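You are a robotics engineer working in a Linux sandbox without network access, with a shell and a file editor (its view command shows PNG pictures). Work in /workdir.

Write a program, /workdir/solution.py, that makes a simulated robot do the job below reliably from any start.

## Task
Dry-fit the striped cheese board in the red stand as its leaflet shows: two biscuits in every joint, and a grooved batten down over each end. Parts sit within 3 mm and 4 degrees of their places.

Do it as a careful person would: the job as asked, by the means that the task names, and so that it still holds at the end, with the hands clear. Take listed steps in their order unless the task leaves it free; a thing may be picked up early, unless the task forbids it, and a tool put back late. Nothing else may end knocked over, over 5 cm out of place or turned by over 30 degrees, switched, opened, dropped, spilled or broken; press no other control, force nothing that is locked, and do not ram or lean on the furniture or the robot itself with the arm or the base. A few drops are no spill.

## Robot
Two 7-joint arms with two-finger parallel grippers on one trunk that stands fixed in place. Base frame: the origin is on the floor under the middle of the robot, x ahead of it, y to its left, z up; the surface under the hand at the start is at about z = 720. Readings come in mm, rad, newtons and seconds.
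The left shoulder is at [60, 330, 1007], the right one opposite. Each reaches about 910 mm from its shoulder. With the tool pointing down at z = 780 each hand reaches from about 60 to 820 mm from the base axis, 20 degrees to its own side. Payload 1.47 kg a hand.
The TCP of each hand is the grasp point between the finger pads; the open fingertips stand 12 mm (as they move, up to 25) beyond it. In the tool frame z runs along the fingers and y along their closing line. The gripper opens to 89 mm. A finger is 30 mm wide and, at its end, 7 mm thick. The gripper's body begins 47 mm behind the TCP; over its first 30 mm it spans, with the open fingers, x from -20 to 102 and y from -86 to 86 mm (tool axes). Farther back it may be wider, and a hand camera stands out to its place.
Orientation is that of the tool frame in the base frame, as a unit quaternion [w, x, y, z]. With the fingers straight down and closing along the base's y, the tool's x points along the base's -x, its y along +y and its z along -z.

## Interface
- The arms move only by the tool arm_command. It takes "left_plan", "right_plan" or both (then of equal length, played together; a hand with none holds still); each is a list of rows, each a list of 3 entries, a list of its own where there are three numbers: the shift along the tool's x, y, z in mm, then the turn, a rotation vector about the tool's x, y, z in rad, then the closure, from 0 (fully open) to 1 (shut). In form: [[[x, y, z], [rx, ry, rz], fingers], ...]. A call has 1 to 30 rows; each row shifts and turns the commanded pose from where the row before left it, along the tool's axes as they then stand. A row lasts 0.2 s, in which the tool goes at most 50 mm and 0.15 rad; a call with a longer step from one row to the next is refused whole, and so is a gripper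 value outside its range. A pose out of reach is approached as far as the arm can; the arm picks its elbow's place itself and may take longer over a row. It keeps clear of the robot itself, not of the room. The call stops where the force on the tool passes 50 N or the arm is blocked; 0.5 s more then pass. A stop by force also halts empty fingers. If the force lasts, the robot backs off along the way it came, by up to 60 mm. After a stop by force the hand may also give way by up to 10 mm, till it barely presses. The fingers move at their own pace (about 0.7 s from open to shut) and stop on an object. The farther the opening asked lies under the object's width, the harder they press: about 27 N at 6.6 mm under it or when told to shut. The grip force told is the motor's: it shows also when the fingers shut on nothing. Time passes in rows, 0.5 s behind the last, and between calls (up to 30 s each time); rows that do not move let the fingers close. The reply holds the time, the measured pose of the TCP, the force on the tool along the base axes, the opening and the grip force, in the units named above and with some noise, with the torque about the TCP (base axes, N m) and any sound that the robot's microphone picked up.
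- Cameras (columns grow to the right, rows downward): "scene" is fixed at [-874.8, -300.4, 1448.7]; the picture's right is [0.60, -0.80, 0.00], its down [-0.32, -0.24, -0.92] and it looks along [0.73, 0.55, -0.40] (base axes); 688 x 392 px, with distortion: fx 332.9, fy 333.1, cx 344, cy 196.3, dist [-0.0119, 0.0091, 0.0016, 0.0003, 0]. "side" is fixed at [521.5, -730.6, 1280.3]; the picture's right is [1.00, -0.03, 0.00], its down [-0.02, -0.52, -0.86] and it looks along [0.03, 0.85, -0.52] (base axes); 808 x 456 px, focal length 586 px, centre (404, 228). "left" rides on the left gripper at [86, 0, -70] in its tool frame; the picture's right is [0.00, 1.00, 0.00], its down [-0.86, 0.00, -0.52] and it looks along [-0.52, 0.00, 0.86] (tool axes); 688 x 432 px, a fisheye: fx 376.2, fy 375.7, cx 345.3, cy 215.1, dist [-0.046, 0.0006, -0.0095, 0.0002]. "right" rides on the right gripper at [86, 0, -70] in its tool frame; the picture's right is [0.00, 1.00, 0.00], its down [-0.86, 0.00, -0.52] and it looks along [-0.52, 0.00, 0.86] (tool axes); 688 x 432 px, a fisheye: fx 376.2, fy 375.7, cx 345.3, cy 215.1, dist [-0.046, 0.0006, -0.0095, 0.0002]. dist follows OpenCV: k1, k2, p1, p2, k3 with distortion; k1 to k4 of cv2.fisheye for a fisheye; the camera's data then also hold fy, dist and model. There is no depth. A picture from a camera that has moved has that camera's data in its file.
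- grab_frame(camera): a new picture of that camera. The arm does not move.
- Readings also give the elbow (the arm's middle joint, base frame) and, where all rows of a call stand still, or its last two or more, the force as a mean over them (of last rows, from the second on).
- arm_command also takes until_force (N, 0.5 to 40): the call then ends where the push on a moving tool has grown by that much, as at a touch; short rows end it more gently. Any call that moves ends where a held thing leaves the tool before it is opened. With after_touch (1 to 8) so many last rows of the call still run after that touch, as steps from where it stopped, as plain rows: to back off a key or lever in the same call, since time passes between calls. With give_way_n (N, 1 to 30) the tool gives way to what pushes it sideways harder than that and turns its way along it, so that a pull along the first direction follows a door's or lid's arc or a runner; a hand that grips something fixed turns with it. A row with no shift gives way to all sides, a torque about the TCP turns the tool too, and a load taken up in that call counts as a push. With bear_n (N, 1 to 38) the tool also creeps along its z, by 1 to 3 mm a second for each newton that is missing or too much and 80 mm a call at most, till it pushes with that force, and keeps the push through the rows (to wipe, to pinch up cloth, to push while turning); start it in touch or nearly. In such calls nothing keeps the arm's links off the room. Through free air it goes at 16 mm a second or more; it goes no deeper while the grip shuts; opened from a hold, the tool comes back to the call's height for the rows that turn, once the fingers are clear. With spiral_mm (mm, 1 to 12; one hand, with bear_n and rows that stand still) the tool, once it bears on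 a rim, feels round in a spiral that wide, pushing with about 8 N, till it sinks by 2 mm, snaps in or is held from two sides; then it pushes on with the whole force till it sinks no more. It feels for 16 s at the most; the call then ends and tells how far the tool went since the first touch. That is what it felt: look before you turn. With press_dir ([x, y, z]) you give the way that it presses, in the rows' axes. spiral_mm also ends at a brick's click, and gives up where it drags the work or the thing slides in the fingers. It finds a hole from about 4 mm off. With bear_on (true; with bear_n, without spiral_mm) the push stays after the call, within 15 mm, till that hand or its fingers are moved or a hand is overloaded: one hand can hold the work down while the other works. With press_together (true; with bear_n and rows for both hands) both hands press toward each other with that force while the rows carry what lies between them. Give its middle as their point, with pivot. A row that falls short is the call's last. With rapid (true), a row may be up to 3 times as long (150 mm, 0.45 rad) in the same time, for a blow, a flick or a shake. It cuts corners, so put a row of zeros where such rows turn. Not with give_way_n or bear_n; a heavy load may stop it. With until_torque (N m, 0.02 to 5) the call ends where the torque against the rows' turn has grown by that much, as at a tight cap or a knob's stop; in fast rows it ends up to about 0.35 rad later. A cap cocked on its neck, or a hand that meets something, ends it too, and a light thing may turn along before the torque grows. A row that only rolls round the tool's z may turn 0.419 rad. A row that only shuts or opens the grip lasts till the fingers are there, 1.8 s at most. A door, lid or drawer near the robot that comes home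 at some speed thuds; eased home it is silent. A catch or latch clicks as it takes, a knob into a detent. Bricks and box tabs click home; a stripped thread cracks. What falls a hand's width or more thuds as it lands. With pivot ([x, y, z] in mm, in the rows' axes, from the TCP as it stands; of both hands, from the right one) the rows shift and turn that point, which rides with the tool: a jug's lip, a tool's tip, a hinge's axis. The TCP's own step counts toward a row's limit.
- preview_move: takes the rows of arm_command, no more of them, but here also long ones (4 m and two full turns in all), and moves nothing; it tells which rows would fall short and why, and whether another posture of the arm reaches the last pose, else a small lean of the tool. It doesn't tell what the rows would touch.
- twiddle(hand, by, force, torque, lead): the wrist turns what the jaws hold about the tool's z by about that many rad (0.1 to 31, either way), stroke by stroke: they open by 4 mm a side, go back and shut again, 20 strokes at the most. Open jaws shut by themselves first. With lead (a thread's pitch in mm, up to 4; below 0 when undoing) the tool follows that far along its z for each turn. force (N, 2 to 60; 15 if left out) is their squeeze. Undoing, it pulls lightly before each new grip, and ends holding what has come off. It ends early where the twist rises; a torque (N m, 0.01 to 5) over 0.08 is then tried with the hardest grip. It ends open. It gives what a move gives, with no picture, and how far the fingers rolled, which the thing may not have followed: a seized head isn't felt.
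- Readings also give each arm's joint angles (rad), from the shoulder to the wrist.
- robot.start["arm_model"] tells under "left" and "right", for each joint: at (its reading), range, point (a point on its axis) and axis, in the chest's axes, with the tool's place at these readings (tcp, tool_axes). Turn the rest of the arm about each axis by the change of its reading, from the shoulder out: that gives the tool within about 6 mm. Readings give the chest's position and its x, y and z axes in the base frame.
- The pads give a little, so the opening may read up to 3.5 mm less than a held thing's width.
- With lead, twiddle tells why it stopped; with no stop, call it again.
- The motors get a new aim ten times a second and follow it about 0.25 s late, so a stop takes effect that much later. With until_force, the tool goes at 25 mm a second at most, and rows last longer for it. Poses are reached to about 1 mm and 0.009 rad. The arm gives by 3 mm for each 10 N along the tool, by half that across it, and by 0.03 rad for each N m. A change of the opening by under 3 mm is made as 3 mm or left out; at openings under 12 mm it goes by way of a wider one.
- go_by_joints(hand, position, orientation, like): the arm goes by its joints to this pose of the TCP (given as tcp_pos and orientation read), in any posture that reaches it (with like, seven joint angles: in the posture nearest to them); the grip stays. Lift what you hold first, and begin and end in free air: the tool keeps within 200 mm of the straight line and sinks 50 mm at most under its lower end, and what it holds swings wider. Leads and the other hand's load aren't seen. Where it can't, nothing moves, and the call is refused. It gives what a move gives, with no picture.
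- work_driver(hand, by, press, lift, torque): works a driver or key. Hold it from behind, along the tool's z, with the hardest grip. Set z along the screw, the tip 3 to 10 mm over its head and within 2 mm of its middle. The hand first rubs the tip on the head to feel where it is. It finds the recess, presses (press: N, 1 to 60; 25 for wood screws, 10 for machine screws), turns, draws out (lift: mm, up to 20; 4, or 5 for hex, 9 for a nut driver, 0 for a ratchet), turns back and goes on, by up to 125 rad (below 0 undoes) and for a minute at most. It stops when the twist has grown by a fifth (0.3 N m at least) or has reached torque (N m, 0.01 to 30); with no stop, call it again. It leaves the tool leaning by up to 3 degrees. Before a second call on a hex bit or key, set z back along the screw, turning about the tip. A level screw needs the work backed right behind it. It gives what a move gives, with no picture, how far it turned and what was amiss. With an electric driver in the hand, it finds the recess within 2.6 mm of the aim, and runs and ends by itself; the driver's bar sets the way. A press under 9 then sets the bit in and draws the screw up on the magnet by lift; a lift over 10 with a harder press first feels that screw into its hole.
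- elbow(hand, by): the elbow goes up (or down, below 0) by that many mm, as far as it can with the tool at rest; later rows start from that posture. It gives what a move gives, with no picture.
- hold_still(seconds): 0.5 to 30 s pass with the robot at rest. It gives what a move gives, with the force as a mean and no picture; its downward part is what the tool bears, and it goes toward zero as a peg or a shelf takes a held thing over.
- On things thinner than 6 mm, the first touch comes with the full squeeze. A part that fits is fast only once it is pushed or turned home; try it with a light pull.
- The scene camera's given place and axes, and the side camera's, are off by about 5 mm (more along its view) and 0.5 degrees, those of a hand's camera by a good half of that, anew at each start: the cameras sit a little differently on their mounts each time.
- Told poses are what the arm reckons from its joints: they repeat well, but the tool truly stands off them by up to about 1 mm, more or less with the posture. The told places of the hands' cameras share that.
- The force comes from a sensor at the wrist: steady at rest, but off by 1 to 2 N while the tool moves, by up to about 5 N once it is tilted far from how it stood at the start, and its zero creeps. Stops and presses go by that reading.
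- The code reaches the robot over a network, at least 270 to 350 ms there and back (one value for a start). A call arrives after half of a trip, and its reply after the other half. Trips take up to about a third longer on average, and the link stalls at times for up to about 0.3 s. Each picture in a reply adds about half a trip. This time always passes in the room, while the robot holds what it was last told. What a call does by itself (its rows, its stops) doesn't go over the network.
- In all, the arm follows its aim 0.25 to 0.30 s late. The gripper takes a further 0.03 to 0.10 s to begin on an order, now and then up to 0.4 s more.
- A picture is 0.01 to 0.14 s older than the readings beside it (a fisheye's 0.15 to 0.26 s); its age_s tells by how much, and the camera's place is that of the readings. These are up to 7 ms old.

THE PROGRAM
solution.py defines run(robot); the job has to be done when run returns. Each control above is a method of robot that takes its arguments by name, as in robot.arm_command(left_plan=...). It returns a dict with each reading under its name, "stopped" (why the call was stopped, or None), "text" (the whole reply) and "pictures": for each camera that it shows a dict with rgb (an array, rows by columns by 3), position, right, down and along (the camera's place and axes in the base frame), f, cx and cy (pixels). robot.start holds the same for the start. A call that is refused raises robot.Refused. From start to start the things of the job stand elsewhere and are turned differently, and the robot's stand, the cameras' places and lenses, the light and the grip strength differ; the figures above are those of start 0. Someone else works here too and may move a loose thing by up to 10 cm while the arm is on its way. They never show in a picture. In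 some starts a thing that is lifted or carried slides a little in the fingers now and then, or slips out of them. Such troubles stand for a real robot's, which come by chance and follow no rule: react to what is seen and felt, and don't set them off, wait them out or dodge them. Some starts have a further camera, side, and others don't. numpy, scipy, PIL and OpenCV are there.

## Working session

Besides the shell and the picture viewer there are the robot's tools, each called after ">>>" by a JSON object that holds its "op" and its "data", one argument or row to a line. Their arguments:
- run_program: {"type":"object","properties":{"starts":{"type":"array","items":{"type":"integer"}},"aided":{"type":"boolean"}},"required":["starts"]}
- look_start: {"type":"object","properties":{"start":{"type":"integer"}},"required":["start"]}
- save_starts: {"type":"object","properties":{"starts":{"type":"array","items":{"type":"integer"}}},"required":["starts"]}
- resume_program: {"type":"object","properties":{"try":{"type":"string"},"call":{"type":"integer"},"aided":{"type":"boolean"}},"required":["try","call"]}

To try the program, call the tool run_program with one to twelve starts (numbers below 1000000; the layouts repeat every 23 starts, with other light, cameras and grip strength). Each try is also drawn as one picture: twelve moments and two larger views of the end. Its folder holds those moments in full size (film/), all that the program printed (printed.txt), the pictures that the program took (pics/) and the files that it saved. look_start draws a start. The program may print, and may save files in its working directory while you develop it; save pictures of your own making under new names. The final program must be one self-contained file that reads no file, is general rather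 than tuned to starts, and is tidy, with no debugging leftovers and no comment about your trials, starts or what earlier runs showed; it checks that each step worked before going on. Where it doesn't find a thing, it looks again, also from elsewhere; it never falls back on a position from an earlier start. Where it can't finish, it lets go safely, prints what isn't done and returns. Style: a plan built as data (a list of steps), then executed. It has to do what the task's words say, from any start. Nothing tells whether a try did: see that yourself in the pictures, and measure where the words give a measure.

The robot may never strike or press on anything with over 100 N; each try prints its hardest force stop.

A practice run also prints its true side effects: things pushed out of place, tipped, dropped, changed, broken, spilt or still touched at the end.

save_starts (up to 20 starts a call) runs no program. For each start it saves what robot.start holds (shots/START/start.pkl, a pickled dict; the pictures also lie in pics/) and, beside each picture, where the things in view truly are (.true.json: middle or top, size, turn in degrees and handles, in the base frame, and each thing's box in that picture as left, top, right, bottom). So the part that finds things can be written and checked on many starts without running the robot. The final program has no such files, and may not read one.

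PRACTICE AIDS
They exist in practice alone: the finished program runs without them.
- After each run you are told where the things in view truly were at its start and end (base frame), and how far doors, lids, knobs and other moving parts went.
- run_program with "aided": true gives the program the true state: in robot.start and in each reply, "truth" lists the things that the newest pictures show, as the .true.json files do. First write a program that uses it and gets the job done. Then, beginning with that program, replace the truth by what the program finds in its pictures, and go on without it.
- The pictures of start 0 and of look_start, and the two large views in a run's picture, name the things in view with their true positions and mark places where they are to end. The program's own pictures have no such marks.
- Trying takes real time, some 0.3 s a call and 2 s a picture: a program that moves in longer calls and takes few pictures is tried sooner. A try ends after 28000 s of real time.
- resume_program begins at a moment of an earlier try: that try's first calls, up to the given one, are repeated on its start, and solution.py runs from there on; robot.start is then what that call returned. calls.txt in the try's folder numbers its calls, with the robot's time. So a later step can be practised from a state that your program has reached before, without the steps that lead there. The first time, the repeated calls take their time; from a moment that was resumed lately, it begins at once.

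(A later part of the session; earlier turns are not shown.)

```bash
cd /workdir; cat src/16_parts.py src/20_find.py
```

```text
# ---------------------------------------------------------------- the parts and the leaflet

@dataclass(eq=False)
class Kind:
    """A kind of part and how it is handled."""
    name: str
    wood: str
    shape: Shape
    symmetries: tuple  # the axes about which a half turn leaves it the same
    leans: tuple  # of the tool toward its far end, in degrees, best first
    spots: tuple  # for the fingertips, best first: how far along it and how far down its sides
    slack_axis: int  # about which it may be tilted a little as it goes in
    travel: float  # how far it goes down into its joint
    push: float  # the force that seats it, in N


def stave_kind(name, wood, symmetries):
    spots = tuple((along, 19.0) for along in (0, -15, 15, -30, 30, -45))
    return Kind(name, wood, STAVE_SHAPE, symmetries, (38, 44, 50, 56, 30), spots, 0, POCKET_DEPTH, 8.0)


BOTTOM_STAVE = stave_kind("slotted walnut stave", "walnut", (2,))
TOP_STAVE = stave_kind("plain walnut stave", "walnut", (2,))
MAPLE_STAVE = stave_kind("maple stave", "maple", (0, 1, 2))
CHERRY_STAVE = stave_kind("cherry stave", "cherry", (0, 1, 2))
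OVAL_BISCUIT = Kind("biscuit", "beech", BISCUIT_SHAPE, (0, 1, 2), (40, 46, 52, 58, 32, 24), ((3, 9.0),),
                    0, BISCUIT[2] / 2, 4.0)
GROOVED_BATTEN = Kind("batten", "oak", BATTEN_SHAPE, (0,), (42, 36, 48, 54, 30, 60, 68), ((-2, 48), (-2, 60), (-2, 72)),
                      2, BATTEN[2], 8.0)


@dataclass(eq=False)
class Part:
    kind: Kind
    pose: Pose
    free: bool = False  # on the bare bench, and not in a rack, holder or joint

    @property
    def box(self):
        return self.kind.shape.box(self.pose)

    @property
    def floor(self):
        """The height from which it is in sight."""
        return 2.0 + (BENCH_Z if self.free else HOLDER_Z if self.kind is GROOVED_BATTEN else BENCH_Z + RACK[2] - 1.0)

    def carried(self, frame):
        return Part(self.kind, frame * self.pose)

    def twins(self):
        """The poses in which it would look the same."""
        return [self.pose, *[self.pose.half_turned(axis) for axis in self.kind.symmetries]]


@dataclass
class Step:
    """One step of the leaflet: a part, at its place in the stand's axes."""
    name: str
    part: Part


def leaflet_steps():
    steps, floor = [], STAND[2] / 2 - POCKET_DEPTH
    for level, kind in enumerate((BOTTOM_STAVE, MAPLE_STAVE, CHERRY_STAVE, MAPLE_STAVE, TOP_STAVE)):
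        joint = floor + level * STAVE[2]
        for end, way in (("left", 1), ("right", -1)) if level else ():
            steps.append(Step(f"{end} biscuit of joint {level}", Part(OVAL_BISCUIT, Pose([way * SLOT_OFFSET, 0, joint]))))
        steps.append(Step(f"stave {level + 1}, the {kind.name}", Part(kind, Pose([0, 0, joint + STAVE[2] / 2]))))
    batten = Pose([-(STAVE[0] + BATTEN[0]) / 2 - BATTEN_PLAY, 0, floor + BATTEN[2] / 2])
    for end, yaw in (("right", 0.0), ("left", math.pi)):
        steps.append(Step(f"{end} batten", Part(GROOVED_BATTEN, Pose(R=turn(UP * yaw)) * batten)))
    return steps


# ---------------------------------------------------------------- finding things on the bench

ALL_YAWS = np.radians(np.arange(0.0, 180.0, 3.0))


def chroma(colours):
    """Redness and blueness, free of brightness."""
    logs = np.log(np.asarray(colours) + 6.0)
    return np.stack([logs[..., 0] - logs[..., 1], logs[..., 2] - logs[..., 1]], -1)


class PlanView:
    """The bench as seen from straight above, resampled from one picture at chosen heights."""

    PITCH = 2.0
    X = np.arange(440.0, 960.0, PITCH)
    Y = np.arange(-620.0, 660.0, PITCH)

    def __init__(self, view):
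        self.view = view
        colours, seen = self.at(BENCH_Z)
        tints = chroma(colours)
        near = seen & ((self.X > 500) & (self.X < 840))[:, None] & (np.abs(self.Y) < 400)
        green = near & (tints.sum(-1) < np.percentile(tints.sum(-1)[near], 60)) & (tints[..., 0] < 0.05)
        green &= np.linalg.norm(tints - np.median(tints[green], axis=0), axis=-1) < 0.1
        self.bench = np.median(colours[green], axis=0)

    def at(self, z):
        colours, seen = self.view.sample(self.grid(z))
        return cv2.GaussianBlur(colours, (0, 0), 0.6), seen

    def tints(self, z):
        """Redness, blueness and brightness against the bench, and where they are seen."""
        colours, seen = self.at(z)
        shift = chroma(colours) - chroma(self.bench)
        return shift[..., 0], shift[..., 1], colours.sum(-1) / self.bench.sum(), seen

    @classmethod
    def grid(cls, z):
        x, y = np.meshgrid(cls.X, cls.Y, indexing="ij")
        return np.stack([x, y, np.full_like(x, z)], -1)

    @classmethod
    def place(cls, row, column):
        return np.array([cls.X[0] + row * cls.PITCH, cls.Y[0] + column * cls.PITCH])


def ramp(value, low, high):
    return np.clip((value - low) / (high - low), 0.0, 1.0)


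# How much a colour, given as redness, blueness and brightness against the bench, looks like each material.
MATERIALS = {
    "maple": lambda r, b, v: ramp(v, 1.04, 1.2) * ramp(r, 0.38, 0.3),
    "cherry": lambda r, b, v: ramp(r, 0.25, 0.33) * ramp(b, -0.14, -0.21) * ramp(v, 0.4, 0.55),
    "walnut": lambda r, b, v: ramp(r, 0.22, 0.3) * ramp(r, 0.72, 0.6) * ramp(b, -0.26, -0.18) * ramp(v, 1.1, 0.95),
    "red": lambda r, b, v: ramp(r, 0.5, 0.65) * ramp(b, -0.2, -0.1),
    "blue": lambda r, b, v: ramp(b, 0.15, 0.28) * ramp(v, 1.0, 0.85) * ramp(r, 0.25, 0.15),
    "beech": lambda r, b, v: ramp(r - b, 0.1, 0.35),
    "oak": lambda r, b, v: ramp(r, 0.18, 0.26) * ramp(b, -0.08, -0.16),
    "not bench": lambda r, b, v: np.maximum(ramp(np.hypot(r, b), 0.06, 0.12), ramp(v, 1.15, 1.27)),
}


def material_map(plans, material, z):
    """How far the pictures that see a place at this height agree on the material there."""
    total, count = 0.0, 0.0
    for plan in plans:
        *tints, seen = plan.tints(z)
        total, count = total + MATERIALS[material](*tints) * seen, count + seen
    return (total / np.maximum(count, 1)).astype(np.float32)


def column_map(plans, material, heights):
    """Where the material may stand through all of these heights: no picture shows anything else there."""
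    column, count = 1.0, 0
    for plan, z in itertools.product(plans, heights):
        *tints, seen = plan.tints(z)
        column, count = np.minimum(column, np.where(seen, MATERIALS[material](*tints), 1.0)), count + seen
    return (column * (count >= len(heights))).astype(np.float32)


def find_bars(image, length, width, count, yaws, least=0.3):
    """The best separate places (score, xy, yaw) of a bar of this size in a plan image."""
    flank = 7.0
    half = int((math.hypot(length, width) / 2 + flank) / PlanView.PITCH) + 1
    x, y = np.mgrid[-half:half + 1, -half:half + 1] * PlanView.PITCH
    scores = []
    for yaw in yaws:
        along, across = np.abs(x * math.cos(yaw) + y * math.sin(yaw)), np.abs(y * math.cos(yaw) - x * math.sin(yaw))
        outside = np.maximum(along - length / 2, across - width / 2)
        core, rim = ramp(outside, 0.5, -1.5), ramp(outside, 0.5, 2.5) * (outside < flank)
        kernel = (core / core.sum() - rim / rim.sum()).astype(np.float32)
        scores.append(cv2.filter2D(image, -1, kernel, borderType=cv2.BORDER_CONSTANT))
    best, which = np.max(scores, axis=0), np.argmax(scores, axis=0)
    bars = []
    while len(bars) < count and best.max() > least:
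        cell = np.unravel_index(best.argmax(), best.shape)
        xy, yaw = PlanView.place(*cell), yaws[which[cell]]
        bars.append((float(best[cell]), xy, yaw))
        local = Pose.level([*xy, 0], yaw).to_local(PlanView.grid(0.0))
        best[(np.abs(local[..., 0]) < 0.75 * length + 8) & (np.abs(local[..., 1]) < width + 6)] = 0
    return bars


def slot_contrast(view, stave):
    """How much darker a stave's top is where its slots would be; None if that isn't in view."""
    along = np.add.outer([-SLOT_OFFSET, SLOT_OFFSET], np.linspace(-20, 20, 12)).ravel()
    lines = [[[x, y, STAVE[2] / 2] for x in along] for y in (-5.5, -1.2, 0, 1.2, 5.5)]
    colours, seen = view.sample(stave.to_base(lines))
    if seen.all(0).sum() < 8:
        return None
    level = colours[:, seen.all(0)].sum(-1).mean(1)
    return 1.0 - level[1:4].min() / level[[0, 4]].mean()


def groove_contrast(views, batten):
    """How far the place of the groove in a batten's upper end differs in colour from the wood beside it."""
    patch = np.array([[x, y, BATTEN[2] / 2] for x in (-2, 0, 2) for y in (-2, 0, 2)])
    total = 0.0
    for view in views:
        colours, seen = view.sample(batten.to_base([patch + [(BATTEN[0] - GROOVE[0]) / 2, 0, 0], patch - [2, 0, 0]]))
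        total += seen.all() * np.abs(np.diff(np.log(colours.mean(1) + 6.0), axis=0)).sum()
    return total


def locate_standing_batten(views, middle, shift):
    """Locates a batten that stands near a place, turned any way."""
    pose, share = max((locate_resting(views, BATTEN_SHAPE, Pose.level(middle, yaw), shift, 0.3, HOLDER_Z + 2)
                       for yaw in ALL_YAWS[::10]), key=lambda fit: fit[1])
    return max((pose, pose.half_turned()), key=lambda way: groove_contrast(views, way)), share


class Survey:
    """What a few pictures from above show on the bench."""

    def __init__(self, views):
        self.views, self.plans = views, [PlanView(view) for view in views]
        self.bare = np.zeros((len(PlanView.X), len(PlanView.Y)), bool)
        for plan in self.plans:
            *tints, seen = plan.tints(BENCH_Z)
            self.bare |= seen & (MATERIALS["not bench"](*tints) < 0.5)

    def bare_share(self, box, near, far):
        """How much bare bench there is between these distances from a box's footprint."""
        distance = box.distance(PlanView.grid(box.pose.p[2]))
        ring = (distance > near) & (distance < far)
        return self.bare[ring].sum() / max(ring.sum(), 1)

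    def nearest_views(self, point):
        return sorted(self.views, key=lambda view: np.linalg.norm(view.camera.p - point))[:2]

    def refined(self, shape, guess):
        """A level thing's pose from the picture that shows its top best, and the share of its edges found."""
        pose, share = max((locate_top([view], shape, guess, 4.0, 0.04) for view in self.nearest_views(guess.p)),
                          key=lambda fit: fit[1])
        return Pose.level([*pose.p[:2], guess.p[2]], pose.yaw), share

    def stand(self):
        """The stand's pose, with its x to the robot's left."""
        image = material_map(self.plans, "red", BENCH_Z + STAND[2])
        for _, xy, yaw in find_bars(image, *STAND[:2], 1, ALL_YAWS, least=0.5):
            pose, share = self.refined(STAND_SHAPE, Pose.level([*xy, BENCH_Z + STAND[2] / 2], yaw))
            if share > 0.5:
                return pose
        return None

    def rack(self):
        """The blue biscuit rack, as a box."""
        blue = (material_map(self.plans, "blue", BENCH_Z + RACK[2]) > 0.4).astype(np.uint8)
        blue = cv2.morphologyEx(blue, cv2.MORPH_CLOSE, np.ones((11, 11), np.uint8))
        blue = cv2.morphologyEx(blue, cv2.MORPH_OPEN, np.ones((25, 25), np.uint8))
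        contours, _ = cv2.findContours(blue, cv2.RETR_EXTERNAL, cv2.CHAIN_APPROX_SIMPLE)
        contours = [c for c in contours if 0.5 < cv2.contourArea(c) * PlanView.PITCH ** 2 / RACK[:2].prod() < 1.5]
        if not contours:
            return None
        (column, row), _, degrees = cv2.minAreaRect(max(contours, key=cv2.contourArea))
        return Box(Pose.level([*PlanView.place(row, column), BENCH_Z + RACK[2] / 2], -math.radians(degrees)), RACK / 2)

    def staves(self, wanted, taken):
        """As many of the wanted kinds of stave as stand on edge on the bench, clear of the boxes taken."""
        z, bars, staves = BENCH_Z + STAVE[2], [], []
        standing = column_map(self.plans, "not bench", (BENCH_Z + 2, z - 2))
        for wood in sorted({kind.wood for kind in wanted}):
            image = material_map(self.plans, wood, z) * standing
            bars += [(score, wood, Pose.level([*xy, z - STAVE[2] / 2], yaw))
                     for score, xy, yaw in find_bars(image, STAVE[0] + TONGUE[0], STAVE[1], 5, ALL_YAWS, least=0.4)]
        wanted = list(wanted)
        for _, wood, guess in sorted(bars, key=lambda bar: -bar[0]):
            box, kinds = STAVE_SHAPE.box(guess), [kind for kind in wanted if kind.wood == wood]
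            if not kinds or self.bare_share(box, 5, 30) < 0.3 or any(box.gap(other) < -4 for other in taken):
                continue
            pose, _ = self.refined(STAVE_SHAPE, guess)
            contrasts = [slot_contrast(view, pose) for view in self.nearest_views(pose.p)]
            slots_up = next((contrast for contrast in contrasts if contrast is not None), 0.0) > 0.2
            kind = min(kinds, key=lambda k: (k is TOP_STAVE) == slots_up)
            upside_down = wood == "walnut" and (kind is TOP_STAVE) == slots_up
            staves.append(Part(kind, pose.half_turned(0) if upside_down else pose, free=True))
            wanted.remove(kind)
            taken = [*taken, box]
        return staves

    def biscuits(self, rack, count):
        """The biscuits that stand in the rack."""
        inside = rack.grown([-3, -3, 9]).distance(PlanView.grid(rack.pose.p[2])) < 0
        image = (material_map(self.plans, "beech", BISCUIT_RACKED_Z + 4) * inside).astype(np.float32)
        yaws = rack.pose.yaw + np.array([0.0, math.pi / 2])
        return [Part(OVAL_BISCUIT, Pose.level([*xy, BISCUIT_RACKED_Z], yaw))
                for _, xy, yaw in find_bars(image, BISCUIT[0] - 4, BISCUIT[1] + 1, count, yaws, least=0.25)]

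    def battens(self, count, holder, taken):
        """The battens that stand in their holder or on the bench."""
        image = column_map(self.plans, "oak", np.linspace(HOLDER_Z + 20, BENCH_Z + BATTEN[2] - 3, 5))
        battens = []
        for _, xy, _ in find_bars(image, *BATTEN[:2], 8, ALL_YAWS[::5], least=0.5):
            free = holder is not None and holder.distance([*xy, holder.pose.p[2]]) > 0
            guess = Part(GROOVED_BATTEN, Pose([*xy, BENCH_Z + BATTEN[2] / 2 if free else BATTEN_RACKED_Z]))
            apart = all(box.distance(guess.pose.p) > 20 for box in taken)
            if len(battens) < count and apart and self.bare_share(guess.box, 30, 70) > 0.3:
                pose, share = locate_standing_batten(self.nearest_views(guess.pose.p), guess.pose.p, 3.0)
                if share > 0.45:
                    battens.append(Part(GROOVED_BATTEN, Pose.level(guess.pose.p, pose.yaw), free))
        return battens

    def parts(self, wanted, rack, holder, taken):
        """As many of the wanted parts as are to be seen."""
        return (self.staves([kind for kind in wanted if kind.shape is STAVE_SHAPE], taken)
                + self.biscuits(rack, wanted.count(OVAL_BISCUIT)) + self.battens(wanted.count(GROOVED_BATTEN), holder, taken))


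def holder_of(battens):
    """The block in which two battens stand."""
    if len(battens) < 2:
        return None
    a, b = (batten.pose.p[:2] for batten in battens)
    return Box(Pose.level([*(a + b) / 2, HOLDER_Z - HOLDER[2] / 2], math.atan2(*(b - a)[::-1])), HOLDER / 2)
```

```bash
cd /workdir; cat src/28_arm.py src/30_hand.py src/40_plan.py
```

```text
# ---------------------------------------------------------------- the arm's joints

SHOULDER = np.array([60.0, 330.0, 1007.0])
WRIST_BEHIND, WRIST_OFFSET = 247.0, 76.0
EASY_STRETCH, MOST_STRETCH = 625.0, 643.0  # from the shoulder to the wrist joint; the arm is straight at 650


class Arm:
    """A model of the arm that foresees which posture a move of the tool leads to."""

    def __init__(self, start, side):
        model, chest = start["arm_model"][side], Pose(start["chest position"], np.transpose(start["chest axes"]))
        self.at, self.limits = np.array(model["at"]), np.array(model["range"])
        self.points, self.axes = chest.to_base(model["point"]), np.array(model["axis"]) @ chest.R.T
        self.tool = chest * Pose(model["tcp"], np.transpose(model["tool_axes"]))

    def place(self, joints):
        """The tool's pose, and a point on each joint's axis and its direction."""
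        frame, points, axes = Pose(), [], []
        for point, axis, R in zip(self.points, self.axes, turn(self.axes * (joints - self.at)[:, None])):
            points.append(frame.to_base(point))
            axes.append(frame.R @ axis)
            frame = frame * Pose(point - R @ point, R)
        return frame * self.tool, np.array(points), np.array(axes)

    def follow(self, joints, poses):
        """The posture in which the least joint motion through the poses ends; None if it gets cramped on the way."""
        for goal in poses:
            for _ in range(12):
                tool, points, axes = self.place(joints)
                error = np.concatenate([goal.p - tool.p, 300.0 * turn_between(tool.R, goal.R)])
                if np.linalg.norm(error) < 2.0:
                    break
                jacobian = np.vstack([np.cross(axes, tool.p - points).T, 300.0 * axes.T])
                step = jacobian.T @ np.linalg.solve(jacobian @ jacobian.T + 25.0 * np.eye(6), error)
                joints = joints + step / max(1.0, np.abs(step).max() / 0.2)
            else:
                return None
            elbow_low = points[3, 2] < (points[0, 2] + points[5, 2]) / 2 + 20.0
            if elbow_low or np.any(np.abs(joints - self.limits.mean(1)) > np.ptp(self.limits, axis=1) / 2 - 0.15):
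                return None
        return joints


# ---------------------------------------------------------------- moving a hand

FINGERS_DOWN = np.diag([1.0, -1.0, -1.0])
ROW_SHIFT, ROW_TURN, MOST_ROWS = 42.0, 0.14, 30
WIDE_BERTH = 15.0
REST_POSTURE = np.array([-0.1, 0.0, -0.1, 2.02, 0.0, 0.89, -0.2])  # the upper arm stands upright
FRESH_POSTURES = np.array([[-0.1, -0.3, -0.1, 2.15, 0.0, 0.89, -0.2], [0.7, -0.4, -0.9, 2.15, -0.3, 0.9, 0.0],
                           [-0.9, -0.4, 0.7, 2.15, 0.3, 0.9, -0.4]])  # elbow up, out and in


class Mishap(Exception):
    """Something went otherwise than planned; the step may be tried again."""


def orientation(azimuth, pitch, lean):
    """Fingers down and the camera toward the azimuth; then pitched sideways, and leant to point under the camera."""
    return Rotation.from_euler("ZXY", [azimuth, pitch, -lean]).as_matrix() @ FINGERS_DOWN


def stance_of(tool, azimuth_near):
    """A tool pose as position, azimuth, pitch and lean."""
    azimuth, pitch, lean = Rotation.from_matrix(tool.R @ FINGERS_DOWN).as_euler("ZXY")
    return np.array([*tool.p, azimuth_near + math.remainder(azimuth - azimuth_near, math.tau), pitch, -lean])


def between_pads(pose):
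    """A pose in tool axes, centred and squared as the closing fingers leave it."""
    across = pose.R[:, np.abs(pose.R[1]).argmax()]
    return Pose(pose.p * [1, 0, 1], turn(np.cross(across * np.sign(across[1]), [0, 1, 0])) @ pose.R)


class Hull:
    """Points over the gripper and its load, in tool axes, each with the room that it needs."""

    def __init__(self, opening, load=None):
        fingers = finger_boxes(opening)
        groups = [(fingers[:4], 6.0, 1.5), (fingers[4:], 14.0, 4.0), (BODY, 22.0, 6.0), ([load.box] if load else [], 8.0, 1.0)]
        clouds = [(box.points(spacing), room) for boxes, spacing, room in groups for box in boxes]
        self.points = np.concatenate([points for points, _ in clouds])
        self.room = np.concatenate([np.full(len(points), room) for points, room in clouds])


class Hand:
    """One arm with its gripper and camera."""

    def __init__(self, robot, side):
        self.robot, self.side = robot, side
        self.mirror = 1.0 if side == "left" else -1.0
        self.shoulder = SHOULDER * [1, self.mirror, 1]
        self.arm, self.mount = Arm(robot.start, side), NOMINAL_MOUNT
        self.rest = self.arm.place(REST_POSTURE)[0]
        self.closure, self.load, self.grip_width, self.origin = 0.0, None, 0.0, None
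        self.read(robot.start)
        self.aim = self.tool
        self.azimuth = stance_of(self.tool, self.mirror * self.joints[6])[3]

    def read(self, reply):
        w, x, y, z = reply[self.side + "_orientation"]
        self.tool = Pose(reply[self.side + "_tcp_pos"], Rotation.from_quat([x, y, z, w]).as_matrix())
        self.force = np.array(reply[self.side + "_ft_force"])
        self.opening = reply[self.side + "_gripper_width"]
        self.joints = np.array(reply[self.side + "_joint angles"])
        self.stopped = reply["stopped"]

    # Room and reach

    def stretch(self, tool):
        wrist = tool.to_local(self.shoulder) + [0, 0, WRIST_BEHIND]
        return math.hypot(math.hypot(wrist[0], wrist[1]) - WRIST_OFFSET, wrist[2])

    def within_reach(self, tool):
        """The pose, drawn in toward the shoulder as far as it has to be."""
        while self.stretch(tool) > MOST_STRETCH:
            inward = (self.shoulder - tool.to_base([0, 0, -WRIST_BEHIND])) * [1, 1, 0.2]
            tool = tool.shifted(2.0 * inward / np.linalg.norm(inward))
        return tool

    def clearance(self, tool, hull, obstacles):
        """The least room to spare between the bench or an obstacle and the gripper, its load or the forearm."""
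        wrist = tool.to_base([0, 0, -WRIST_BEHIND])
        points = np.concatenate([tool.to_base(hull.points), wrist + np.outer([0.1, 0.2, 0.3], self.shoulder - wrist)])
        room = np.concatenate([hull.room, [55.0] * 3])
        least = min(WIDE_BERTH, np.min(points[:, 2] - room) - BENCH_Z)
        for box in obstacles:
            near = np.abs(points - box.pose.p).max(1) < np.linalg.norm(box.half) + room + WIDE_BERTH
            if near.any():
                least = min(least, np.min(box.distance(points[near]) - room[near]))
        return least

    def boxes(self):
        """The gripper as an obstacle for the other hand."""
        return [box.carried(self.tool) for box in BODY + finger_boxes(self.opening)]

    # Moves

    def play(self, poses, step=ROW_SHIFT, **options):
        """Takes the tool through the poses. A pose given twice makes it stand still for a row."""
        rows = []
        for pose in poses:
            start, spin = self.aim, Rotation.from_matrix(self.aim.R.T @ pose.R).as_rotvec()
            count = max(1, math.ceil(max(np.linalg.norm(pose.p - start.p) / step, np.linalg.norm(spin) / ROW_TURN)))
            for k in range(1, count + 1):
                rows.append([self.aim.to_local(self.aim.p + (pose.p - start.p) / count).tolist(),
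                             (spin / count).tolist(), self.closure])
                self.aim = Pose(start.p + (pose.p - start.p) * k / count, start.R @ turn(spin * k / count))
            self.azimuth = stance_of(pose, self.azimuth)[3]
        for first in range(0, len(rows), MOST_ROWS):
            self.read(self.robot.arm_command(**{self.side + "_plan": rows[first:first + MOST_ROWS]}, **options))
            if self.stopped:
                break
        if self.stopped or self.miss(self.aim) > 5.0:
            self.aim = self.tool
        self.check_load()

    def miss(self, goal):
        """How far the fingers, or the ends of a stave in them, are from where they should be."""
        return np.linalg.norm(goal.p - self.tool.p) + 60.0 * np.linalg.norm(turn_between(goal.R, self.tool.R))

    def check_load(self):
        if self.load and self.closure == 1.0 and self.opening < 0.5 * self.grip_width:
            name, self.load = self.load.kind.name, None
            raise Mishap(f"the {name} has left the {self.side} hand")

    def routes(self, start, end):
        """Ways between two stances, two poses to a row: straight, or up, across and down at growing heights."""
        ways = [[start, end]]
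        for lift in (0, 30, 60, 100, 150, 210):
            height = max(start[2], end[2]) + lift
            ways.append([start, *[np.where(np.arange(6) == 2, height, s) for s in (start, end)], end])
        for way in ways:
            legs = []
            for a, b in zip(way, way[1:]):
                rows = max(np.linalg.norm(b[:3] - a[:3]) / ROW_SHIFT, np.linalg.norm(b[3:] - a[3:]) / ROW_TURN)
                if rows > 1e-3:
                    stances = np.linspace(a, b, 2 * math.ceil(rows * 1.02) + 1)[1:]
                    legs.append([self.within_reach(Pose(s[:3], orientation(*s[3:]))) for s in stances])
            yield legs

    def way(self, start, azimuth, goal, obstacles):
        """The rows of the lowest way between two poses that gives the obstacles a wide berth."""
        hull = Hull(self.opening, self.load)
        ends = [(end.p, self.clearance(end, hull, obstacles)) for end in (start, goal)]
        best, best_spare = None, -np.inf
        for legs in self.routes(stance_of(start, azimuth), stance_of(goal, -0.4 * self.mirror)):
            spare = 0.0
            for pose in itertools.chain(*legs):
                wanted = min(WIDE_BERTH, *[room + 0.3 * np.linalg.norm(pose.p - p) for p, room in ends]) - 1.0
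                room = self.clearance(pose, hull, obstacles)
                spare = min(spare, room - wanted if room > min(0.0, ends[0][1] - 0.5) else -np.inf)
                if spare <= best_spare:
                    break
            if spare > best_spare:
                best, best_spare = legs, spare
            if spare == 0.0:
                break
        if best is None:
            raise Mishap(f"the {self.side} hand has no clear way")
        return [pose for leg in best for pose in (*leg[1::2], leg[-1])] + [goal]

    def ease(self, joints, poses):
        """0 if the arm gets cramped on its way through the poses, 1 if it does on its way back to rest, else 2."""
        joints = self.arm.follow(joints, poses)
        if joints is None:
            return 0
        home = next(self.routes(stance_of(poses[-1], -0.4 * self.mirror), stance_of(self.rest, 0.0)))
        joints = self.arm.follow(joints, itertools.chain(*home))
        return 1 if joints is None or joints[5] < 0 else 2

    def travel(self, goal, obstacles, then=()):
        """Goes to a pose, from which it can then go through further ones. Where the arm would get cramped, it first
        takes a fresh posture."""
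        goal = self.within_reach(goal)
        way, fresh = self.way(self.aim, self.azimuth, goal, obstacles), None
        best = self.ease(self.joints, [*way, *then])
        for posture in FRESH_POSTURES:
            if best < 2:
                ease = self.ease(posture, [*self.way(self.arm.place(posture)[0], 0.0, goal, obstacles), *then])
                best, fresh = (ease, posture) if ease > best else (best, fresh)
        if fresh is not None:
            self.take_posture(fresh, obstacles)
            way = self.way(self.aim, self.azimuth, goal, obstacles)
        self.play(way)
        if self.miss(goal) > 6.0:
            raise Mishap(f"the {self.side} hand did not arrive ({self.stopped or 'out of reach'})")

    def retire(self, obstacles):
        self.play(self.way(self.aim, self.azimuth, self.rest, obstacles))

    def take_posture(self, joints, obstacles):
        """Unwinds the arm, by way of its rest. If the robot finds no way from there, the arm stays as it is."""
        self.retire(obstacles)
        tool = self.arm.place(joints)[0]
        x, y, z, w = Rotation.from_matrix(tool.R).as_quat().tolist()
        with contextlib.suppress(self.robot.Refused):
            self.read(self.robot.elbow(hand=self.side, by=100.0))
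            self.read(self.robot.go_by_joints(hand=self.side, position=tool.p.tolist(), orientation=[w, x, y, z],
                                              like=joints.tolist()))
            self.aim = tool if self.miss(tool) < 5.0 else self.tool
        self.check_load()

    def settle(self, goal, away, tolerance=0.7):
        """Goes to a nearby pose closely. Tiny moves stall in the joints, so each correction backs away first."""
        self.play([goal] * 3)
        for _ in range(2):
            if self.miss(goal) > tolerance:
                self.aim = self.tool
                self.play([goal.shifted(away * 10.0), goal, goal, goal])

    def feel(self, goal, force, step=4.0):
        """Goes to a pose slowly, and stops at a touch."""
        self.play([goal], step, until_force=force)
        return bool(self.stopped)

    def open(self, opening, wait=True):
        """Sets the opening, now or during the next move."""
        self.closure, self.load = 1.0 - min(opening / FULL_OPENING, 1.0), None
        if wait and abs(self.opening - opening) > 2.0:
            self.play([self.aim])

    def shut(self, part, width):
        """Grips a part, given in the base frame, across this width."""
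        self.closure = 1.0
        self.play([self.aim])
        if not -3.5 < self.opening - width < 2.0 or self.opening < 1.5:
            raise Mishap(f"the {self.side} hand did not get the {part.kind.name} (opening {self.opening:.1f})")
        self.load, self.grip_width = Part(part.kind, between_pads(self.tool.inverse() * part.pose)), width

    def held(self):
        return self.load.carried(self.tool)

    # Pictures

    def look_from(self, tool, obstacles, then=()):
        """A view from this tool pose, or from as far above it as there is room."""
        hull = Hull(self.opening, self.load)
        poses = (self.within_reach(tool.raised(height)) for height in range(0, 100, 8))
        self.travel(next((pose for pose in poses if self.clearance(pose, hull, obstacles) > 3.0), tool), obstacles, then)
        return self.view()

    def picture(self):
        return self.robot.grab_frame(camera=self.side)["pictures"][self.side]

    def view(self, picture=None, tool=None):
        """A new view, or that of a picture taken earlier from this tool pose."""
        picture, tool = picture or self.picture(), tool or self.tool
        return View(picture, tool * self.mount).behind([box.grown(0.7).carried(tool) for box in finger_boxes(self.opening)])


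# ---------------------------------------------------------------- choosing grips

SIDES = [Pose(R=np.round(R)) for R in Rotation.create_group("O").as_matrix()]
FINGER_ROOM = 6.0  # between each open finger and the part
LIFT = 35.0
TIPPED = (0, 8, -8, 15, -15, 22, -22)  # degrees by which the fingers may tip a stave on the bench as they shut
EASED = (0, 1, -1, 2, -2, 3, -3, 4, -4)  # degrees by which a part may be tilted on its way into a joint


@dataclass(eq=False)
class Grip:
    hand: Hand
    tool: Pose  # in the part's axes
    width: float
    depth: float
    cost: float


@dataclass(eq=False)
class Hold:
    """A grip on a part in one pose, which may be tilted from its resting pose for the arm to reach it."""
    grip: Grip
    part: Part
    tilt: float
    lift: float
    cost: float

    def tool(self, height=0.0):
        return (tilted(self.part, self.tilt) * self.grip.tool).shifted(way_up(self.part, self.tilt) * height)

    @property
    def opening(self):
        return self.grip.width + 2 * FINGER_ROOM + self.part.free * STAVE[2] * abs(math.sin(math.radians(self.tilt)))

    def is_clear(self, obstacles):
        hull = Hull(self.opening)
        return all(self.grip.hand.clearance(self.tool(height), hull, obstacles) >= 0
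                   for height in np.linspace(0, self.lift, 4))


def tilted(part, degrees):
    """A part's pose when it is tilted about the edge by which it rests or enters its joint."""
    if not degrees:
        return part.pose
    half, angle = part.kind.shape.half, math.radians(degrees)
    pivot, R = np.array([half[0] - 4.0, 0, -half[2]]), turn(np.eye(3)[part.kind.slack_axis] * angle)
    return part.pose * Pose(pivot - R @ pivot + UP * half[1] * abs(math.sin(angle)), R)


def way_up(part, degrees):
    """The direction in which a part is lifted: one that the fingers have tipped on the bench goes the way it leans."""
    return turn(part.pose.R[:, 0] * math.radians(degrees)) @ UP if part.free else UP


def side_grips(hands, kind, side, leans, spots):
    """Grips from the side that is the z of this frame, with the camera toward its x."""
    half = np.abs(side.R.T) @ kind.shape.half
    body = np.concatenate([box.points(10.0) for box in BODY[:3]])
    for (i, lean), (j, (along, depth)) in itertools.product(enumerate(np.radians(leans)), enumerate(spots)):
        R = orientation(0, 0, lean)
        tips = np.array([along, 0, half[2] - depth + FINGER_WIDTH / 2 * abs(math.sin(lean))])
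        tool = Pose(tips - FINGER_REACH * R[:, 2], R)
        _, down, ahead = (tool * NOMINAL_MOUNT).to_local(half * [1, 0, 1])
        if Box(Pose(), half).distance(tool.to_base(body)).min() > 5.0:
            cost = i + j + 4.0 * (abs(down) > 0.58 * ahead)
            yield from (Grip(hand, side * tool, 2 * half[1], depth, cost) for hand in hands)


def fitting_grips(hands, kind):
    """The grips with which a part can go into the board."""
    return [grip for twin in Part(kind, Pose()).twins() for grip in side_grips(hands, kind, twin, kind.leans, kind.spots)]


def carrying_grips(hands, part):
    """Grips from above on a part as it rests."""
    grips = []
    for side in SIDES:
        half = np.abs(side.R.T) @ part.kind.shape.half
        if (part.pose * side).R[2, 2] > 0.7 and half[1] < 20.0:
            spots = [(-share * half[0], min(19.0, 2 * half[2] - 2.0)) for share in ((0, 0.35, 0.7) if half[0] > 50 else (0,))]
            grips += side_grips(hands, part.kind, side, (25, 12, 38, 0), spots)
    return grips


def holds(grips, parts, tilts, lift):
    """The ways in which these grips reach a part in one of these poses, straight up from it too; cheapest first."""
    found = []
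    for part, tilt in itertools.product(parts, tilts):
        pose, rise = tilted(part, tilt), way_up(part, tilt) * lift
        for grip in grips:
            hand, tool = grip.hand, pose * grip.tool
            if tool.R[2, 2] < -0.3:
                stretch = max(hand.stretch(tool), hand.stretch(tool.shifted(rise)))
                if stretch <= MOST_STRETCH:
                    twist = abs(math.remainder(tool.yaw + 0.8 * hand.mirror, math.tau))
                    across = -hand.mirror * tool.p[1] / 200.0
                    strain = max(0.0, stretch - EASY_STRETCH) / 5.0 + max(0.0, twist - 1.0) + max(0.0, across)
                    found.append(Hold(grip, part, tilt, lift, strain + abs(tilt) * (0.25 if part.free else 3.0)))
    return sorted(found, key=lambda hold: hold.cost)


def taking_holds(grips, part):
    on_edge = part.kind.slack_axis == 0 and abs(part.pose.R[2, 2]) > 0.9
    return holds(grips, [part], (TIPPED if part.free else EASED) if on_edge else (0,), LIFT)


def fitting_holds(grips, place):
    return holds(grips, [Part(place.kind, pose) for pose in place.twins()], EASED, place.kind.travel + 6.0)


@dataclass
class Transfer:
    take: Hold
    put: Hold

    @property
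    def cost(self):
        return self.take.grip.cost + self.take.cost + self.put.cost


def cheapest_transfer(takes, puts, obstacles):
    """The cheapest pair of holds with the same grip that both keep clear."""
    by_grip, clear = {}, functools.cache(lambda hold: hold.is_clear(obstacles))
    for put in puts:
        by_grip.setdefault(put.grip, []).append(put)
    transfers = [Transfer(take, put) for take in takes for put in by_grip.get(take.grip, ())]
    return next((t for t in sorted(transfers, key=lambda t: t.cost) if clear(t.take) and clear(t.put)), None)


def plan_fitting(hands, part, place, obstacles):
    """How one hand brings a part from where it is to its place in the board, if any can."""
    grips = fitting_grips(hands, part.kind)
    return cheapest_transfer(taking_holds(grips, part), fitting_holds(grips, place), obstacles)


def free_spots(bare, obstacles, kind):
    """Places on the bare bench where a part could stand, each with the room round it."""
    grid = PlanView.grid(BENCH_Z)
    free = bare & ~np.any([box.distance(grid + UP * (box.pose.p[2] - BENCH_Z)) < 0 for box in obstacles], axis=0)
    room = distance_transform_edt(free) * PlanView.PITCH
    outline = kind.shape.box(Pose()).points(20.0)
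    nudges = np.array(list(itertools.product(range(0, 40, 10), range(0, 50, 10))))
    for yaw, *corner in itertools.product(np.radians(range(0, 360, 30)), range(500, 680, 40), range(-300, 450, 50)):
        points = (corner + nudges)[:, None] + Pose.level(np.zeros(3), yaw).to_base(outline)[:, :2]
        rooms = map_coordinates(room, ((points - PlanView.place(0, 0)) / PlanView.PITCH).T, order=0).min(0)
        if rooms.max() > 16.0:
            middle = [*(corner + nudges[rooms.argmax()]), BENCH_Z + kind.shape.half[2]]
            yield Part(kind, Pose.level(middle, yaw), free=True), rooms.max()


def best_grips(candidates, obstacles, count=3):
    """A few cheap, clear holds for each hand and way round."""
    groups = {}
    for hold in sorted(candidates, key=lambda hold: hold.grip.cost + hold.cost):
        group = groups.setdefault((hold.grip.hand, *np.sign(np.round(hold.grip.tool.R[:, 1]))), {})
        if len(group) < count and hold.grip not in group and hold.is_clear(obstacles):
            group[hold.grip] = hold
    return [hold for group in groups.values() for hold in group.values()]


def plan_setting_aside(takes, place, spots, hands, obstacles, later_obstacles):
    """How a part gets to one of these spots on the bench, from where it can later go to its place."""
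    takes = best_grips(takes, obstacles)
    fits = best_grips(fitting_holds(fitting_grips(hands, place.kind), place), later_obstacles)
    options = []
    for spot, room in spots:
        downs = [Transfer(take, put) for take in takes for put in holds([take.grip], [spot], (0,), LIFT)]
        ups = [Transfer(take, fit) for fit in fits for take in holds([fit.grip], [spot], (0,), LIFT)]
        if downs and ups:
            down, up = min(downs, key=lambda t: t.cost), min(ups, key=lambda t: t.cost)
            options.append((down.cost + up.cost + max(0.0, 60.0 - room) / 8.0, down, up))
    return next((down for _, down, up in sorted(options, key=lambda option: option[0])
                 if down.put.is_clear(obstacles) and up.take.is_clear(later_obstacles)), None)
```

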